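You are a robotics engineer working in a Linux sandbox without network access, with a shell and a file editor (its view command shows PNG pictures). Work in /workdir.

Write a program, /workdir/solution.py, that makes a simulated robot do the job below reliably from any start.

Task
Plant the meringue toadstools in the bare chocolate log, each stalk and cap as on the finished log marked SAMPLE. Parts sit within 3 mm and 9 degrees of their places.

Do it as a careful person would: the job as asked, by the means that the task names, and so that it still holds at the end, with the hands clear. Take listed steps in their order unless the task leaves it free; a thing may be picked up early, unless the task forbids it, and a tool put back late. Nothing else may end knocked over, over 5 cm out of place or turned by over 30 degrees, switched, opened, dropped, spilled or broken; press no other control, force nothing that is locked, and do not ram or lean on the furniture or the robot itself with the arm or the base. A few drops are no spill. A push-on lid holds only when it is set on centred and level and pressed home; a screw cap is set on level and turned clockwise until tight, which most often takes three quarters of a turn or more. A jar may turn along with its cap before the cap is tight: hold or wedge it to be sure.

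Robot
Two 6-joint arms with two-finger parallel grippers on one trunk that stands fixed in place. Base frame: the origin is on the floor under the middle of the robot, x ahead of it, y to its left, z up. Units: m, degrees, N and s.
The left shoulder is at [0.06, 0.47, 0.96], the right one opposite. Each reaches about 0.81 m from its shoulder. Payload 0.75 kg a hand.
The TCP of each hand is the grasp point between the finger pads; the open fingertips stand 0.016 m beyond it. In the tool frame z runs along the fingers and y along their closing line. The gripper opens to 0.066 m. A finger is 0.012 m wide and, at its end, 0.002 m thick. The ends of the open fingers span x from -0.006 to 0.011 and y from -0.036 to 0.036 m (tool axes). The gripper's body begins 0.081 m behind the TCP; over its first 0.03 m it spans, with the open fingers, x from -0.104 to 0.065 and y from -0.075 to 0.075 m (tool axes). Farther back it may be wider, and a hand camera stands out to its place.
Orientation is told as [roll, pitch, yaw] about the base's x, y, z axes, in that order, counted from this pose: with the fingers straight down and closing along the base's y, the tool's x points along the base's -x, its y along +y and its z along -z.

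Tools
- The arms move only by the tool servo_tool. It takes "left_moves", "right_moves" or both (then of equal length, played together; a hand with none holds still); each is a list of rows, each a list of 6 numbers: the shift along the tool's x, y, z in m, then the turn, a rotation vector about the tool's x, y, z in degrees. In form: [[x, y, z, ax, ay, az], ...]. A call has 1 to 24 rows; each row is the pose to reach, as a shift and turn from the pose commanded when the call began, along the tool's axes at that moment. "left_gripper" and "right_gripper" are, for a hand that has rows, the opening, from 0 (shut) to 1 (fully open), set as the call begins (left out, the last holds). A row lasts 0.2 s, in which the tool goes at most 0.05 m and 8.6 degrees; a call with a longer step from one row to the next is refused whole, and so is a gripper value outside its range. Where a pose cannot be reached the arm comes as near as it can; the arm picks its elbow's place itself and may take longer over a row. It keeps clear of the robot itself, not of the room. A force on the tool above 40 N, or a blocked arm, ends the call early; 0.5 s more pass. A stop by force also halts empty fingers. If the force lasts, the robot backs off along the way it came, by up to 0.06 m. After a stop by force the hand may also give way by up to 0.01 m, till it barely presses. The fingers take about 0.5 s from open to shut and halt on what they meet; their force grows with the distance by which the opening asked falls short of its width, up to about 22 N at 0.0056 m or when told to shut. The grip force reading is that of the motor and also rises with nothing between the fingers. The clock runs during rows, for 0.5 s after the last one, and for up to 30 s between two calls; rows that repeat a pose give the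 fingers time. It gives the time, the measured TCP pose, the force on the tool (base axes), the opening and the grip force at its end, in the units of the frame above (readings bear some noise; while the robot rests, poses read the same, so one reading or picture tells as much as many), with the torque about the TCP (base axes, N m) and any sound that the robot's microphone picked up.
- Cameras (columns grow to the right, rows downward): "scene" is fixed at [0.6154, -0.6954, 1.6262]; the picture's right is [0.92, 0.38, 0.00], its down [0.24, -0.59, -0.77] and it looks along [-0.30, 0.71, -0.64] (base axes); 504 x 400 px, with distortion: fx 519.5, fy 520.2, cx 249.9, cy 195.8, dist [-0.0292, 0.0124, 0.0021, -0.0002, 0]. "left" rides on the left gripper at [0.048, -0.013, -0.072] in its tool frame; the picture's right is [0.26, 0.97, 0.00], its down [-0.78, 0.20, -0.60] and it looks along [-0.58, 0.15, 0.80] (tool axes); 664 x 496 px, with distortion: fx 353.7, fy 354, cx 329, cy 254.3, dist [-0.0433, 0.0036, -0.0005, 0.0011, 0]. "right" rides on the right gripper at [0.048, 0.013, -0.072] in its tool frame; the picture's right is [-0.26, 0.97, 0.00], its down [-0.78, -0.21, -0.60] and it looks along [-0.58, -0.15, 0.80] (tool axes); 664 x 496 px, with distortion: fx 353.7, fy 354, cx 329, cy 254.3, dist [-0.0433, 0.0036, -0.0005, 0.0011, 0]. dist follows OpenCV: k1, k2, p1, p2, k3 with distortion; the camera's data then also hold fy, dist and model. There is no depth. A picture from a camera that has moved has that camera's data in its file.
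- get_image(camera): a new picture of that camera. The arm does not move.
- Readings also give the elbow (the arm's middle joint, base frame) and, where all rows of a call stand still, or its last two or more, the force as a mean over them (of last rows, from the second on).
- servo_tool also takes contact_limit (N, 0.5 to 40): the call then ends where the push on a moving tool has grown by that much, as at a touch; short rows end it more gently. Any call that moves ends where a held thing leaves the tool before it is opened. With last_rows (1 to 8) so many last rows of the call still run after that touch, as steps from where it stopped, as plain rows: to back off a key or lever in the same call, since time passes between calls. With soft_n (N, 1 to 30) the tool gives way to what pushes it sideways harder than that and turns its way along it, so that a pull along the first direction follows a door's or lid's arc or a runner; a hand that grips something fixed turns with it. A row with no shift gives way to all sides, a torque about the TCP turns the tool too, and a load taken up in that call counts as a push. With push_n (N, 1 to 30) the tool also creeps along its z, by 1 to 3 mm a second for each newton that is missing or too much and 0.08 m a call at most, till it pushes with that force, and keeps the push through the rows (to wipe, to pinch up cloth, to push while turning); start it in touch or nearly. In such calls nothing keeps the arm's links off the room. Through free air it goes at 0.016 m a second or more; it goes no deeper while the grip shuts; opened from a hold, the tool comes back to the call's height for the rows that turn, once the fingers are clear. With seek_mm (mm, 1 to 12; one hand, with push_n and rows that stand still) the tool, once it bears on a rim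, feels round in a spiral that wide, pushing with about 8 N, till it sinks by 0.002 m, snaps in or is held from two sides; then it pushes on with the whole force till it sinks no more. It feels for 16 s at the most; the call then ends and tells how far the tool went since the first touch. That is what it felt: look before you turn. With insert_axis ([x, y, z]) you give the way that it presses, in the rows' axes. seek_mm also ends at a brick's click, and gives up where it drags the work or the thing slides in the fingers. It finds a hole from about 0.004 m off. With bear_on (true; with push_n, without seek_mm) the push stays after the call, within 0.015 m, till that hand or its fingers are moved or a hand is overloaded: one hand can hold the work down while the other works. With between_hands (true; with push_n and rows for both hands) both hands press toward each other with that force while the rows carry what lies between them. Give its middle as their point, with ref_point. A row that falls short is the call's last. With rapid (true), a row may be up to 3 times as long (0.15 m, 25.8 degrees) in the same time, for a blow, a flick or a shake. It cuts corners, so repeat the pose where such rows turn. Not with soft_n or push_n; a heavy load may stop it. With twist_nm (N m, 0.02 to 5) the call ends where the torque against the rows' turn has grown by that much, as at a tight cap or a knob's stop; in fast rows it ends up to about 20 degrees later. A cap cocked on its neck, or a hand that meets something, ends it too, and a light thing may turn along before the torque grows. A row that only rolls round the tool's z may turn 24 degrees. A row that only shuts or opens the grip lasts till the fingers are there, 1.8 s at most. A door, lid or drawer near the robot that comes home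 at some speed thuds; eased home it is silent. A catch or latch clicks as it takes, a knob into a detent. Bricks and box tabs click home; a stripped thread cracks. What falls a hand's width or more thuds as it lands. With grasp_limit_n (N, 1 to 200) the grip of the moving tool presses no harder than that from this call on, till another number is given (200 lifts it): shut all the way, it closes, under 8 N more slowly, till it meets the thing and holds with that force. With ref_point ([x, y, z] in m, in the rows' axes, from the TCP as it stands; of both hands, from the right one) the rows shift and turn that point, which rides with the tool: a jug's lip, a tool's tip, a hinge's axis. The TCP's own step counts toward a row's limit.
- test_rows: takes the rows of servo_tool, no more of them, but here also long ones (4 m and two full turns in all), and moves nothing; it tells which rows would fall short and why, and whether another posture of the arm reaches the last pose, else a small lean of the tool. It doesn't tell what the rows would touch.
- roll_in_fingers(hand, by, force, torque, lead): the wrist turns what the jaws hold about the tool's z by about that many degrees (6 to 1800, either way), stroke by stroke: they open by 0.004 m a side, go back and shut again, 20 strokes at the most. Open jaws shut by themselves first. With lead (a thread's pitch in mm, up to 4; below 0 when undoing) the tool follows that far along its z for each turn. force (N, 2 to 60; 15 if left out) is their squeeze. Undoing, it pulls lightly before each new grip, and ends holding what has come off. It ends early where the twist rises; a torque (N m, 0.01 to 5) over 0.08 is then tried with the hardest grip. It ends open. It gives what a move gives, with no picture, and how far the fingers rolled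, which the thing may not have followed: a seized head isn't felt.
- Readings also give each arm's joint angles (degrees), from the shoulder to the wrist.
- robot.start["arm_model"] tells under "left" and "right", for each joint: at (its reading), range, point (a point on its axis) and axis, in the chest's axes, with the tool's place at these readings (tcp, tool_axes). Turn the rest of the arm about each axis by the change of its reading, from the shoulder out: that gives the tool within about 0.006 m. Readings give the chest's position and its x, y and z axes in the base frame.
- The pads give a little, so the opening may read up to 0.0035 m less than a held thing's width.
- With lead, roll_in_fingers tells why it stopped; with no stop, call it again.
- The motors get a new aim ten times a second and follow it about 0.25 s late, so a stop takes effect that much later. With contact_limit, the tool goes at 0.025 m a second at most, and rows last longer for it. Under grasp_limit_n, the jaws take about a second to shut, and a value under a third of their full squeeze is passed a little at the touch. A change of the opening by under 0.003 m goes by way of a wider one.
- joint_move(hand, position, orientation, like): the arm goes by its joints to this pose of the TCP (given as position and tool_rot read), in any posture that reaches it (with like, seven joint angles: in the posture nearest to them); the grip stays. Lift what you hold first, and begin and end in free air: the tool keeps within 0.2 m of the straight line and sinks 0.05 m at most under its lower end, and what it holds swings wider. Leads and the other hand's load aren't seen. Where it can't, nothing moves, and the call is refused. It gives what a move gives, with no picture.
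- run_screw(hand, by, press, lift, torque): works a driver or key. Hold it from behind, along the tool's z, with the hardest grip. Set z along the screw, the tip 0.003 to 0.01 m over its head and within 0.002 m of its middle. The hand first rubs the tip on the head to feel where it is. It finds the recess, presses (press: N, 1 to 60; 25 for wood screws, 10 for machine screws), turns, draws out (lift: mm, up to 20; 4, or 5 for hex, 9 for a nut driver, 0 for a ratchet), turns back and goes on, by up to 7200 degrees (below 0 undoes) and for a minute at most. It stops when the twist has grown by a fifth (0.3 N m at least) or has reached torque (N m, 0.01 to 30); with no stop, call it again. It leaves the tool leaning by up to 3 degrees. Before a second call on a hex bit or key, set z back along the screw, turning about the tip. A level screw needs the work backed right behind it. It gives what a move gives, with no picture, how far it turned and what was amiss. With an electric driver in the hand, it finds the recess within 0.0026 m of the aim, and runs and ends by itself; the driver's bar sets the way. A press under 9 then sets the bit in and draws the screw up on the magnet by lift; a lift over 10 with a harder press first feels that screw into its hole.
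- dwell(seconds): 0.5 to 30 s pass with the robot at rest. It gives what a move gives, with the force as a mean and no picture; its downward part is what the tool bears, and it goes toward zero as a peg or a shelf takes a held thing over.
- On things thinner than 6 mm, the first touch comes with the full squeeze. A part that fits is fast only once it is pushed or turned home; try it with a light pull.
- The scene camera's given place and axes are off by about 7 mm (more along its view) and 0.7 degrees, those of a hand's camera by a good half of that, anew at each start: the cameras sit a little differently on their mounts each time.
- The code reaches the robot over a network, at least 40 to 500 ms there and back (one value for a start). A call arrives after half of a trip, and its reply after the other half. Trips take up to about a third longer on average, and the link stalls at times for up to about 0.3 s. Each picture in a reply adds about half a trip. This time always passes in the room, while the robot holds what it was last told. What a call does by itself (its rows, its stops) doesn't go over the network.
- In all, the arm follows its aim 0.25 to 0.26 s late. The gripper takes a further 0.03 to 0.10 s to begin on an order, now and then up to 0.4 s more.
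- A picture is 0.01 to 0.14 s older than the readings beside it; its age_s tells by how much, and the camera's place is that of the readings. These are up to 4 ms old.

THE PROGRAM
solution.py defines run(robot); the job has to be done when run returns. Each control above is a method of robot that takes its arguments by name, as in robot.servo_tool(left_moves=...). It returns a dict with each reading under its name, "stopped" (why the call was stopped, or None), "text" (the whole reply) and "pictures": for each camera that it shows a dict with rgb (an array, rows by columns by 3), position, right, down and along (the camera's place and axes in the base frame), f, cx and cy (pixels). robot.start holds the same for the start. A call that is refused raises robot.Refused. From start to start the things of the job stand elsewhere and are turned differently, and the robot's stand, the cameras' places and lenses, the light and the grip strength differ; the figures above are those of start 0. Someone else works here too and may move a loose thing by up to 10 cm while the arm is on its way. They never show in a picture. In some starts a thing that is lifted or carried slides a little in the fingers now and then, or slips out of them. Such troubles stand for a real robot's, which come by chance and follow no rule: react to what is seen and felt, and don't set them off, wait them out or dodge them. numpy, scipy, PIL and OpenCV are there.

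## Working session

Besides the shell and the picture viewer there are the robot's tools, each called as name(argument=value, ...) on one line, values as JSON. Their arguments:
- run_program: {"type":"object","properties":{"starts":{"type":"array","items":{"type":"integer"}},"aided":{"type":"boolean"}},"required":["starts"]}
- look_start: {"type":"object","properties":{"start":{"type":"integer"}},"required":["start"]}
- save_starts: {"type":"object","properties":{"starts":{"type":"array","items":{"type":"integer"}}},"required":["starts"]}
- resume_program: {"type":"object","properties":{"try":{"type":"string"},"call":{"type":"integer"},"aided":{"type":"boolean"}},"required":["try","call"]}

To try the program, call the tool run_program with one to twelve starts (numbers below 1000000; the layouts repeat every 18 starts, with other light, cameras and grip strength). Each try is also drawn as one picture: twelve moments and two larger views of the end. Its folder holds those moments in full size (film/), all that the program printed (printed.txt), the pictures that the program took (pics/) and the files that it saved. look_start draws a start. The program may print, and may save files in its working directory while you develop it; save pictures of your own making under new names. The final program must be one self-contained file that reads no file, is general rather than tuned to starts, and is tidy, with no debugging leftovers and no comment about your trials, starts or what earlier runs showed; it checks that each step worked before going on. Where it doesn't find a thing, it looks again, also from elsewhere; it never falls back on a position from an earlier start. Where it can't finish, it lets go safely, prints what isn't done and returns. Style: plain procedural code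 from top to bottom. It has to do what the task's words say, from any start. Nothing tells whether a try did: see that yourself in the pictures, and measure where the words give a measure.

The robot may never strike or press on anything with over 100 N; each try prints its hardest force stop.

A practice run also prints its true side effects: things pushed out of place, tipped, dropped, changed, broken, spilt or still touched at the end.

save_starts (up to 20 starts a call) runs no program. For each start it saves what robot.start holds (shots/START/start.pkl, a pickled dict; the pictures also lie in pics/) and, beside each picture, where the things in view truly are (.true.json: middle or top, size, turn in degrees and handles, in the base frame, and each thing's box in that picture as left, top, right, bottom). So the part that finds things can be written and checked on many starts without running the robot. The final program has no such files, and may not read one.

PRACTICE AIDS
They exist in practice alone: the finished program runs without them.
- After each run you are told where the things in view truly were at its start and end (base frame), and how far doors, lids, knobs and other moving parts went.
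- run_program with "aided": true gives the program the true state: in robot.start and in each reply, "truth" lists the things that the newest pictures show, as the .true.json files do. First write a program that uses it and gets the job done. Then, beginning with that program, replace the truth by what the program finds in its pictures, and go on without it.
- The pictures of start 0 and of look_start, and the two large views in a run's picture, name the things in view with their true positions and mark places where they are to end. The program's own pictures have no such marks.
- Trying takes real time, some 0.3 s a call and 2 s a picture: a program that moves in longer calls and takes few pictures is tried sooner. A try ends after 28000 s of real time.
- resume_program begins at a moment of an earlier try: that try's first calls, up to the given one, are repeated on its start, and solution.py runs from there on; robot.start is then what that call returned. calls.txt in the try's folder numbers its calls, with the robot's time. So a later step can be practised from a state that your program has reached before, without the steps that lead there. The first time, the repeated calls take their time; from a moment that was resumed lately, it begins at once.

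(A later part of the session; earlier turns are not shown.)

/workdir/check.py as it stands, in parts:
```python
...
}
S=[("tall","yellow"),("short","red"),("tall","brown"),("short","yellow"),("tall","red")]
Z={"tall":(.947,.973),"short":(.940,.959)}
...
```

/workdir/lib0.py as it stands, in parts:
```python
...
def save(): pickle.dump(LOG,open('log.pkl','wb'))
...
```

View /workdir/v/alarms.png

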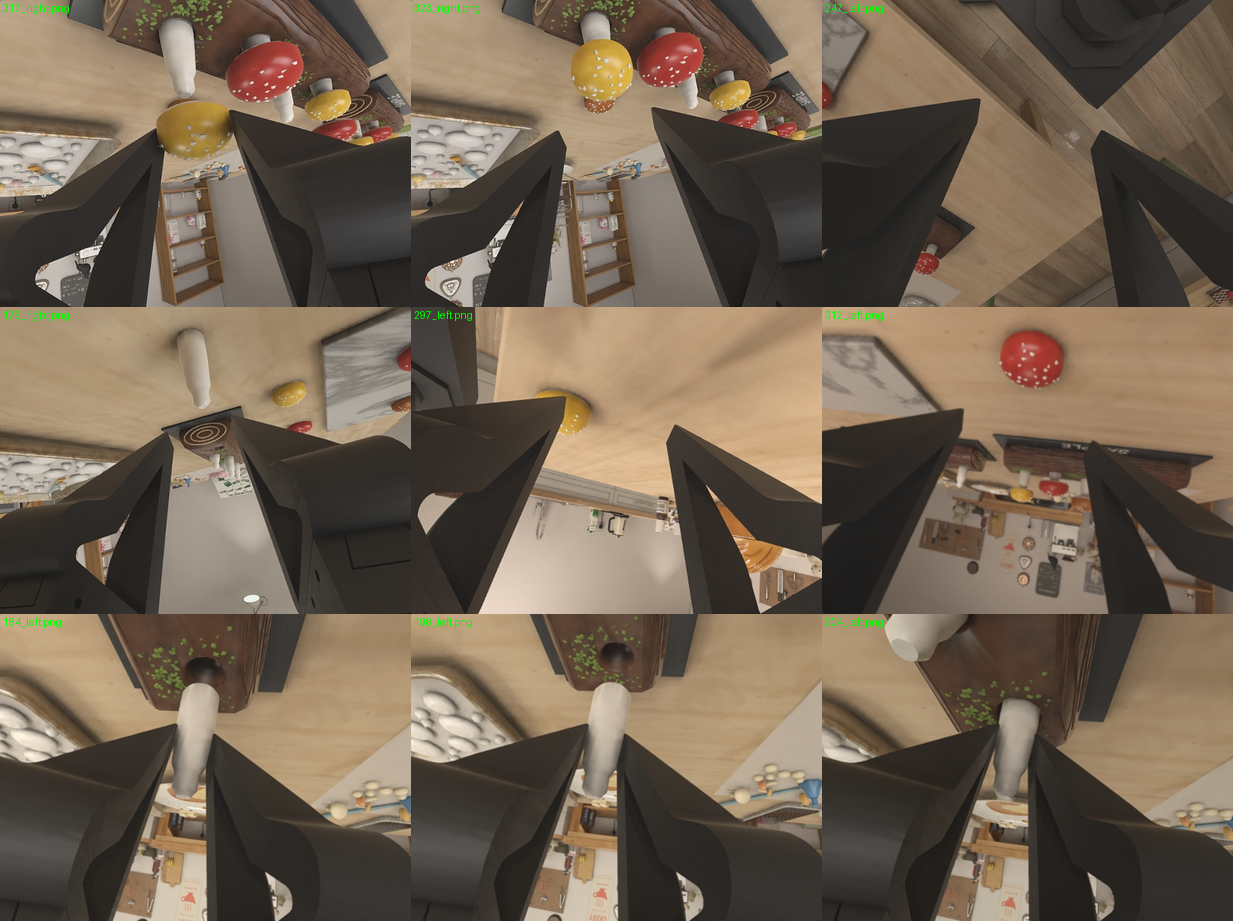

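run_program(starts=[2001,30412,45678,512345,777779,998988])

```text
start 2001: the program ran to its end; ended at 808 s after 344 calls; force stops 0; side effects: none; picture: runs/034_start2001/film.png
truly, at the start (base frame, m): bare chocolate log middle [0.578, 0.098, 0.918], turned 75.0 degrees; tall toadstool stalk middle [0.475, -0.161, 0.925], turned -126.0 degrees; red toadstool cap middle [0.313, -0.02, 0.917], turned -47.0 degrees; short toadstool stalk middle [0.277, 0.071, 0.926], turned -152.0 degrees; yellow toadstool cap middle [0.285, -0.165, 0.909], turned -13.0 degrees; tall toadstool stalk middle [0.394, 0.319, 0.925], turned 82.0 degrees; brown toadstool cap middle [0.281, 0.17, 0.917], turned -124.0 degrees; short toadstool stalk middle [0.446, 0.091, 0.918], turned -159.0 degrees; red toadstool cap middle [0.443, 0.157, 0.909], turned 132.0 degrees; tall toadstool stalk middle [0.355, 0.352, 0.925], turned 157.0 degrees; yellow toadstool cap middle [0.435, -0.02, 0.909], turned 98.0 degrees; marble meringue board middle [0.335, 0.09, 0.904], turned -90.0 degrees; finished toadstool log middle [0.5, 0.44, 0.941], turned -90.0 degrees
truly, at the end (base frame, m): bare chocolate log middle [0.578, 0.098, 0.918], turned 75.0 degrees; tall toadstool stalk middle [0.546, 0.006, 0.947], turned -155.0 degrees; red toadstool cap middle [0.546, 0.007, 0.973], turned -57.0 degrees; short toadstool stalk middle [0.598, 0.142, 0.94], turned -132.0 degrees; yellow toadstool cap middle [0.573, 0.049, 0.959], turned 7.0 degrees; tall toadstool stalk middle [0.595, 0.193, 0.947], turned 92.0 degrees; brown toadstool cap middle [0.57, 0.1, 0.973], turned -135.0 degrees; short toadstool stalk middle [0.573, 0.049, 0.94], turned -130.0 degrees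; red toadstool cap middle [0.598, 0.141, 0.959], turned 102.0 degrees; tall toadstool stalk middle [0.57, 0.1, 0.947], turned 157.0 degrees; yellow toadstool cap middle [0.595, 0.193, 0.973], turned 118.0 degrees; finished toadstool log middle [0.5, 0.44, 0.941], turned -90.0 degrees
sample: yellow on tall, red on short, brown on tall, yellow on short, red on tall
all toadstools are planted as on the sample

start 30412: the program ran to its end; ended at 918 s after 363 calls; force stops 0; side effects: none; picture: runs/034_start30412/film.png
truly, at the start (base frame, m): bare chocolate log middle [0.534, -0.074, 0.918], turned -90.0 degrees; tall toadstool stalk middle [0.292, -0.339, 0.925], turned 129.0 degrees; red toadstool cap middle [0.294, 0.174, 0.909], turned -18.0 degrees; short toadstool stalk middle [0.398, 0.015, 0.926], turned 43.0 degrees; yellow toadstool cap middle [0.389, -0.08, 0.917], turned -21.0 degrees; tall toadstool stalk middle [0.311, -0.002, 0.933], turned 149.0 degrees; brown toadstool cap middle [0.373, 0.152, 0.909], turned 110.0 degrees; short toadstool stalk middle [0.485, -0.337, 0.918], turned 78.0 degrees; red toadstool cap middle [0.356, -0.263, 0.917], turned 164.0 degrees; tall toadstool stalk middle [0.243, 0.025, 0.908], turned 82.0 degrees; yellow toadstool cap middle [0.386, -0.177, 0.917], turned -43.0 degrees; marble meringue board middle [0.331, -0.123, 0.904], turned -93.0 degrees; finished toadstool log middle [0.5, 0.24, 0.941], turned -90.0 degrees
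truly, at the end (base frame, m): bare chocolate log middle [0.534, -0.074, 0.918], turned -90.0 degrees; tall toadstool stalk middle [0.542, -0.17, 0.947], turned 130.0 degrees; red toadstool cap middle [0.542, 0.022, 0.973], turned -49.0 degrees; short toadstool stalk middle [0.526, -0.027, 0.94], turned 23.0 degrees; yellow toadstool cap middle [0.526, -0.027, 0.959], turned -20.0 degrees; tall toadstool stalk middle [0.542, -0.074, 0.947], turned 128.0 degrees; brown toadstool cap middle [0.542, -0.074, 0.973], turned 100.0 degrees; short toadstool stalk middle [0.525, -0.123, 0.94], turned 97.0 degrees; red toadstool cap middle [0.526, -0.122, 0.959], turned 144.0 degrees; tall toadstool stalk middle [0.542, 0.022, 0.947], turned -55.0 degrees; yellow toadstool cap middle [0.543, -0.17, 0.973], turned -53.0 degrees; brown food colour cap middle [0.596, -0.663, 0.965], turned -90.0 degrees; brown food colour bottle middle [0.596, -0.663, 0.932], turned -90.0 degrees; finished toadstool log middle [0.5, 0.24, 0.941], turned -90.0 degrees; squirrel lid middle [0.688, -0.544, 1.018], turned -90.0 degrees
sample: yellow on tall, red on short, brown on tall, yellow on short, red on tall
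all toadstools are planted as on the sample

start 45678: the program ran to its end; ended at 868 s after 341 calls; force stops 0; side effects: none; picture: runs/034_start45678/film.png
truly, at the start (base frame, m): bare chocolate log middle [0.529, -0.099, 0.918], turned 99.0 degrees; tall toadstool stalk middle [0.286, -0.254, 0.933], turned -55.0 degrees; red toadstool cap middle [0.39, -0.218, 0.917], turned -97.0 degrees; short toadstool stalk middle [0.356, 0.221, 0.918], turned 158.0 degrees; yellow toadstool cap middle [0.456, -0.37, 0.909], turned -41.0 degrees; tall toadstool stalk middle [0.411, -0.304, 0.925], turned 176.0 degrees; brown toadstool cap middle [0.382, 0.012, 0.917], turned 134.0 degrees; short toadstool stalk middle [0.25, -0.188, 0.918], turned 22.0 degrees; red toadstool cap middle [0.338, -0.069, 0.917], turned 42.0 degrees; tall toadstool stalk middle [0.261, 0.048, 0.925], turned 52.0 degrees; yellow toadstool cap middle [0.355, 0.138, 0.909], turned -173.0 degrees; marble meringue board middle [0.335, -0.11, 0.904], turned -90.0 degrees; finished toadstool log middle [0.5, 0.24, 0.941], turned -90.0 degrees
truly, at the end (base frame, m): bare chocolate log middle [0.529, -0.099, 0.918], turned 99.0 degrees; tall toadstool stalk middle [0.536, -0.195, 0.947], turned -69.0 degrees; red toadstool cap middle [0.536, -0.195, 0.973], turned -107.0 degrees; yellow toadstool cap middle [0.544, -0.145, 0.959], turned -10.0 degrees; tall toadstool stalk middle [0.521, -0.101, 0.947], turned 171.0 degrees; brown toadstool cap middle [0.522, -0.1, 0.973], turned 103.0 degrees; red toadstool cap middle [0.529, -0.05, 0.959], turned 22.0 degrees; tall toadstool stalk middle [0.506, -0.006, 0.947], turned 42.0 degrees; yellow toadstool cap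 middle [0.506, -0.005, 0.973], turned 157.0 degrees; brown food colour cap middle [0.596, -0.663, 0.965], turned -90.0 degrees; brown food colour bottle middle [0.596, -0.663, 0.932], turned -90.0 degrees; finished toadstool log middle [0.5, 0.24, 0.941], turned -90.0 degrees; squirrel lid middle [0.688, -0.544, 1.018], turned -90.0 degrees
sample: yellow on tall, red on short, brown on tall, yellow on short, red on tall
all toadstools are planted as on the sample

start 512345: the program ran to its end; ended at 805 s after 357 calls; force stops 0; side effects: none; picture: runs/034_start512345/film.png
truly, at the start (base frame, m): bare chocolate log middle [0.558, -0.102, 0.918], turned -119.0 degrees; tall toadstool stalk middle [0.344, 0.052, 0.933], turned -66.0 degrees; red toadstool cap middle [0.312, -0.047, 0.917], turned 78.0 degrees; short toadstool stalk middle [0.323, -0.125, 0.926], turned 105.0 degrees; yellow toadstool cap middle [0.428, -0.31, 0.909], turned -141.0 degrees; tall toadstool stalk middle [0.38, -0.096, 0.933], turned 121.0 degrees; brown toadstool cap middle [0.341, 0.21, 0.909], turned 49.0 degrees; short toadstool stalk middle [0.296, -0.313, 0.918], turned -24.0 degrees; red toadstool cap middle [0.274, 0.075, 0.914], turned -38.0 degrees; tall toadstool stalk middle [0.349, 0.091, 0.933], turned 15.0 degrees; yellow toadstool cap middle [0.346, -0.195, 0.917], turned -30.0 degrees; marble meringue board middle [0.356, -0.078, 0.904], turned -88.0 degrees; finished toadstool log middle [0.5, 0.29, 0.941], turned -90.0 degrees
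truly, at the end (base frame, m): bare chocolate log middle [0.558, -0.102, 0.918], turned -119.0 degrees; tall toadstool stalk middle [0.612, -0.023, 0.947], turned -69.0 degrees; red toadstool cap middle [0.527, -0.14, 0.959], turned 69.0 degrees; short toadstool stalk middle [0.574, -0.057, 0.94], turned 116.0 degrees; yellow toadstool cap middle [0.518, -0.189, 0.973], turned -131.0 degrees; tall toadstool stalk middle [0.517, -0.19, 0.947], turned 101.0 degrees; brown toadstool cap middle [0.565, -0.107, 0.973], turned -1.0 degrees; short toadstool stalk middle [0.527, -0.141, 0.94], turned -14.0 degrees; red toadstool cap middle [0.612, -0.023, 0.973], turned -145.0 degrees; tall toadstool stalk middle [0.565, -0.107, 0.947], turned -39.0 degrees; yellow toadstool cap middle [0.574, -0.056, 0.959], turned 10.0 degrees; brown food colour cap middle [0.595, -0.613, 0.965], turned -90.0 degrees; finished toadstool log middle [0.5, 0.29, 0.941], turned -90.0 degrees; brown food colour bottle middle [0.595, -0.613, 0.932], turned -90.0 degrees
sample: yellow on tall, red on short, brown on tall, yellow on short, red on tall
all toadstools are planted as on the sample

start 777779: the program ran to its end; ended at 832 s after 367 calls; force stops 0; side effects: none; picture: runs/034_start777779/film.png
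truly, at the start (base frame, m): bare chocolate log middle [0.588, -0.09, 0.918], turned 117.0 degrees; tall toadstool stalk middle [0.498, -0.398, 0.925], turned -41.0 degrees; red toadstool cap middle [0.362, -0.244, 0.917], turned 112.0 degrees; short toadstool stalk middle [0.444, -0.132, 0.926], turned 98.0 degrees; yellow toadstool cap middle [0.334, -0.377, 0.909], turned 152.0 degrees; tall toadstool stalk middle [0.37, 0.033, 0.933], turned -140.0 degrees; brown toadstool cap middle [0.441, 0.154, 0.909], turned -95.0 degrees; short toadstool stalk middle [0.444, -0.384, 0.918], turned -113.0 degrees; red toadstool cap middle [0.362, -0.081, 0.917], turned 71.0 degrees; tall toadstool stalk middle [0.3, -0.098, 0.925], turned -149.0 degrees; yellow toadstool cap middle [0.56, -0.316, 0.909], turned -138.0 degrees; marble meringue board middle [0.385, -0.11, 0.904], turned -90.0 degrees; finished toadstool log middle [0.55, 0.24, 0.941], turned -90.0 degrees; grey fondant lump middle [0.784, 0.428, 0.914], turned -90.0 degrees
truly, at the end (base frame, m): bare chocolate log middle [0.588, -0.09, 0.918], turned 117.0 degrees; tall toadstool stalk middle [0.58, -0.093, 0.947], turned -32.0 degrees; red toadstool cap middle [0.574, -0.043, 0.959], turned 92.0 degrees; yellow toadstool cap middle [0.537, -0.007, 0.973], turned 143.0 degrees; tall toadstool stalk middle [0.624, -0.179, 0.947], turned -168.0 degrees; brown toadstool cap middle [0.58, -0.093, 0.973], turned -124.0 degrees; short toadstool stalk middle [0.617, -0.128, 0.94], turned -123.0 degrees; red toadstool cap middle [0.624, -0.179, 0.973], turned 21.0 degrees; tall toadstool stalk middle [0.536, -0.007, 0.947], turned -109.0 degrees; yellow toadstool cap middle [0.617, -0.128, 0.959], turned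 -147.0 degrees; brown food colour cap middle [0.645, -0.663, 0.965], turned -90.0 degrees
sample: yellow on tall, red on short, brown on tall, yellow on short, red on tall
red cap: it isn't seen in the fingers
red cap: it slid in the fingers
all toadstools are planted as on the sample

start 998988: the program ran to its end; ended at 730 s after 351 calls; force stops 0; side effects: none; picture: runs/034_start998988/film.png
truly, at the start (base frame, m): bare chocolate log middle [0.475, 0.114, 0.918], turned -89.0 degrees; tall toadstool stalk middle [0.246, 0.253, 0.925], turned -22.0 degrees; red toadstool cap middle [0.333, 0.021, 0.917], turned 172.0 degrees; short toadstool stalk middle [0.278, -0.131, 0.918], turned -106.0 degrees; yellow toadstool cap middle [0.346, -0.069, 0.917], turned 15.0 degrees; tall toadstool stalk middle [0.301, 0.166, 0.933], turned -56.0 degrees; brown toadstool cap middle [0.614, 0.167, 0.909], turned -118.0 degrees; short toadstool stalk middle [0.249, -0.009, 0.918], turned 9.0 degrees; red toadstool cap middle [0.544, -0.079, 0.909], turned -155.0 degrees; tall toadstool stalk middle [0.378, -0.245, 0.925], turned -68.0 degrees; yellow toadstool cap middle [0.353, 0.169, 0.917], turned -71.0 degrees; marble meringue board middle [0.335, 0.09, 0.904], turned -90.0 degrees; finished toadstool log middle [0.5, 0.44, 0.941], turned -90.0 degrees
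truly, at the end (base frame, m): bare chocolate log middle [0.475, 0.114, 0.918], turned -89.0 degrees; tall toadstool stalk middle [0.483, 0.115, 0.947], turned -23.0 degrees; red toadstool cap middle [0.48, 0.21, 0.973], turned -179.0 degrees; yellow toadstool cap middle [0.485, 0.018, 0.973], turned 26.0 degrees; tall toadstool stalk middle [0.48, 0.211, 0.947], turned -36.0 degrees; brown toadstool cap middle [0.483, 0.115, 0.973], turned -119.0 degrees; short toadstool stalk middle [0.465, 0.163, 0.94], turned 39.0 degrees; red toadstool cap middle [0.468, 0.067, 0.959], turned -136.0 degrees; tall toadstool stalk middle [0.485, 0.018, 0.947], turned -28.0 degrees; yellow toadstool cap middle [0.465, 0.162, 0.959], turned -41.0 degrees; finished toadstool log middle [0.5, 0.44, 0.941], turned -90.0 degrees; brown food colour cap middle [0.595, -0.463, 0.965], turned -90.0 degrees; brown food colour bottle middle [0.595, -0.463, 0.932], turned -90.0 degrees
sample: yellow on tall, red on short, brown on tall, yellow on short, red on tall
all toadstools are planted as on the sample
```

```bash
cd /workdir; cmp solution.py final029.py && cmp solution.py runs/034_start2001/solution.py && echo "solution.py = the file of the last run"; grep -n -E 'open\(|pickle|import (os|sys|drv|rec)|truth' solution.py
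python - <<'EOF'
src=open('check.py').read()
new='''E.update({
120:"0.529 -0.099 99; tall .536 -.195 .947; red .536 -.195 .973; yellow .544 -.146 .959; tall .521 -.1 .947; brown .521 -.101 .973; red .529 -.05 .959; tall .506 -.006 .947; yellow .506 -.006 .973",
121:"0.536 0.026 -97; tall .556 .12 .947; red .521 -.021 .959; short .534 .074 .94; yellow .533 -.071 .973; tall .544 .024 .947; brown .544 .024 .973; short .522 -.021 .94; red .556 .12 .973; tall .532 -.071 .947; yellow .534 .074 .959",
122:"0.581 0.089 -90; tall .589 -.007 .947; red .572 .041 .959; short .572 .041 .94; yellow .572 .137 .959; tall .588 .089 .947; brown .587 .09 .973; short .572 .137 .94; red .589 .186 .973; tall .588 .186 .947; yellow .589 -.007 .973",
123:"0.546 0.083 100; tall .522 .176 .947; red .554 -.013 .973; short .546 .132 .94; yellow .522 .176 .973; tall .538 .082 .947; brown .538 .082 .973; short .563 .037 .94; red .547 .131 .959; tall .554 -.013 .947; yellow .563 .037 .959",
124:"0.558 0.071 -90; tall .566 -.025 .947; red .565 .167 .973; short .55 .024 .94; yellow .55 .119 .959; tall .566 .168 .947; brown .566 .072 .973; short .549 .119 .94; red .551 .023 .959; tall .566 .072 .947; yellow .567 -.024 .973",
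125:"0.588 -0.09 117; tall .624 -.179 .947; red .574 -.043 .959; yellow .537 -.007 .973; tall .581 -.093 .947; brown .581 -.093 .973; red .625 -.178 .973; tall .537 -.008 .947; yellow .617 -.129 .959",
2001:"0.578 0.098 75; tall .546 .006 .947; red .546 .007 .973; short .598 .142 .94; yellow .573 .049 .959; tall .595 .193 .947; brown .57 .1 .973; short .573 .049 .94; red .598 .141 .959; tall .57 .1 .947; yellow .595 .193 .973",
30412:"0.534 -0.074 -90; tall .542 -.17 .947; red .542 .022 .973; short .526 -.027 .94; yellow .526 -.027 .959; tall .542 -.074 .947; brown .542 -.074 .973; short .525 -.123 .94; red .526 -.122 .959; tall .542 .022 .947; yellow .543 -.17 .973",
45678:"0.529 -0.099 99; tall .536 -.195 .947; red .536 -.195 .973; yellow .544 -.145 .959; tall .521 -.101 .947; brown .522 -.1 .973; red .529 -.05 .959; tall .506 -.006 .947; yellow .506 -.005 .973",
512345:"0.558 -0.102 -119; tall .612 -.023 .947; red .527 -.14 .959; short .574 -.057 .94; yellow .518 -.189 .973; tall .517 -.19 .947; brown .565 -.107 .973; short .527 -.141 .94; red .612 -.023 .973; tall .565 -.107 .947; yellow .574 -.056 .959",
777779:"0.588 -0.09 117; tall .58 -.093 .947; red .574 -.043 .959; yellow .537 -.007 .973; tall .624 -.179 .947; brown .58 -.093 .973; short .617 -.128 .94; red .624 -.179 .973; tall .536 -.007 .947; yellow .617 -.128 .959",
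998988:"0.475 0.114 -89; tall .483 .115 .947; red .48 .21 .973; yellow .485 .018 .973; tall .48 .211 .947; brown .483 .115 .973; short .465 .163 .94; red .468 .067 .959; tall .485 .018 .947; yellow .465 .162 .959",
})
'''
if 'E.update' not in src: open('check.py','w').write(src.replace('S=[("tall"',new+'S=[("tall"',1))
EOF
python check.py | tail -12
python - <<'EOF'
import glob
from PIL import Image, ImageDraw
runs=sorted(glob.glob('runs/032_*'))+sorted(glob.glob('runs/034_*'))
W=Image.new('RGB',(4*400,3*318))
for k,r in enumerate(runs):
    im=Image.open(sorted(glob.glob(r+'/film/*.png'))[-1]).convert('RGB').resize((400,318),Image.LANCZOS)
    ImageDraw.Draw(im).text((3,2),r[5:],fill=(0,255,0)); W.paste(im,(k%4*400,k//4*318))
W.save('v/ends.png')
EOF
```

```text
solution.py = the file of the last run
120 worst 0.9 mm not listed [(2, 'short'), (4, 'short')]
121 worst 1.3 mm not listed []
122 worst 2.2 mm not listed []
123 worst 1.6 mm not listed []
124 worst 1.4 mm not listed []
125 worst 1.3 mm not listed [(2, 'short'), (4, 'short')]
2001 worst 1.5 mm not listed []
30412 worst 1.4 mm not listed []
45678 worst 0.9 mm not listed [(2, 'short'), (4, 'short')]
512345 worst 1.5 mm not listed []
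777779 worst 1.7 mm not listed [(2, 'short')]
998988 worst 1.6 mm not listed [(2, 'short')]
```

View /workdir/v/ends.png

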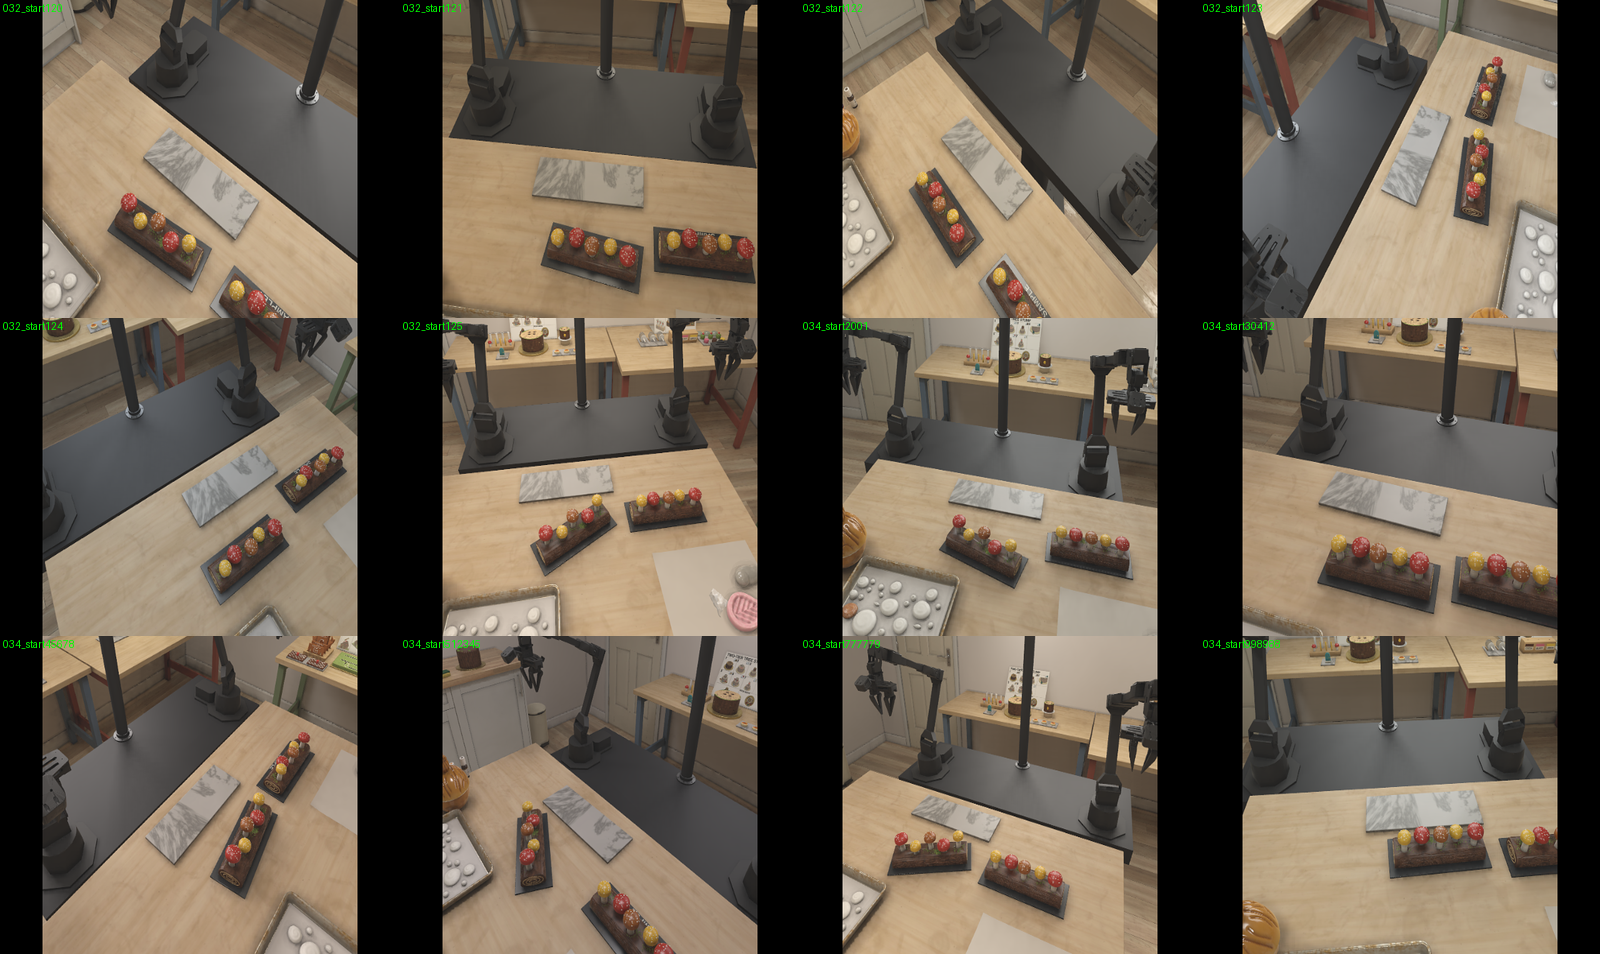

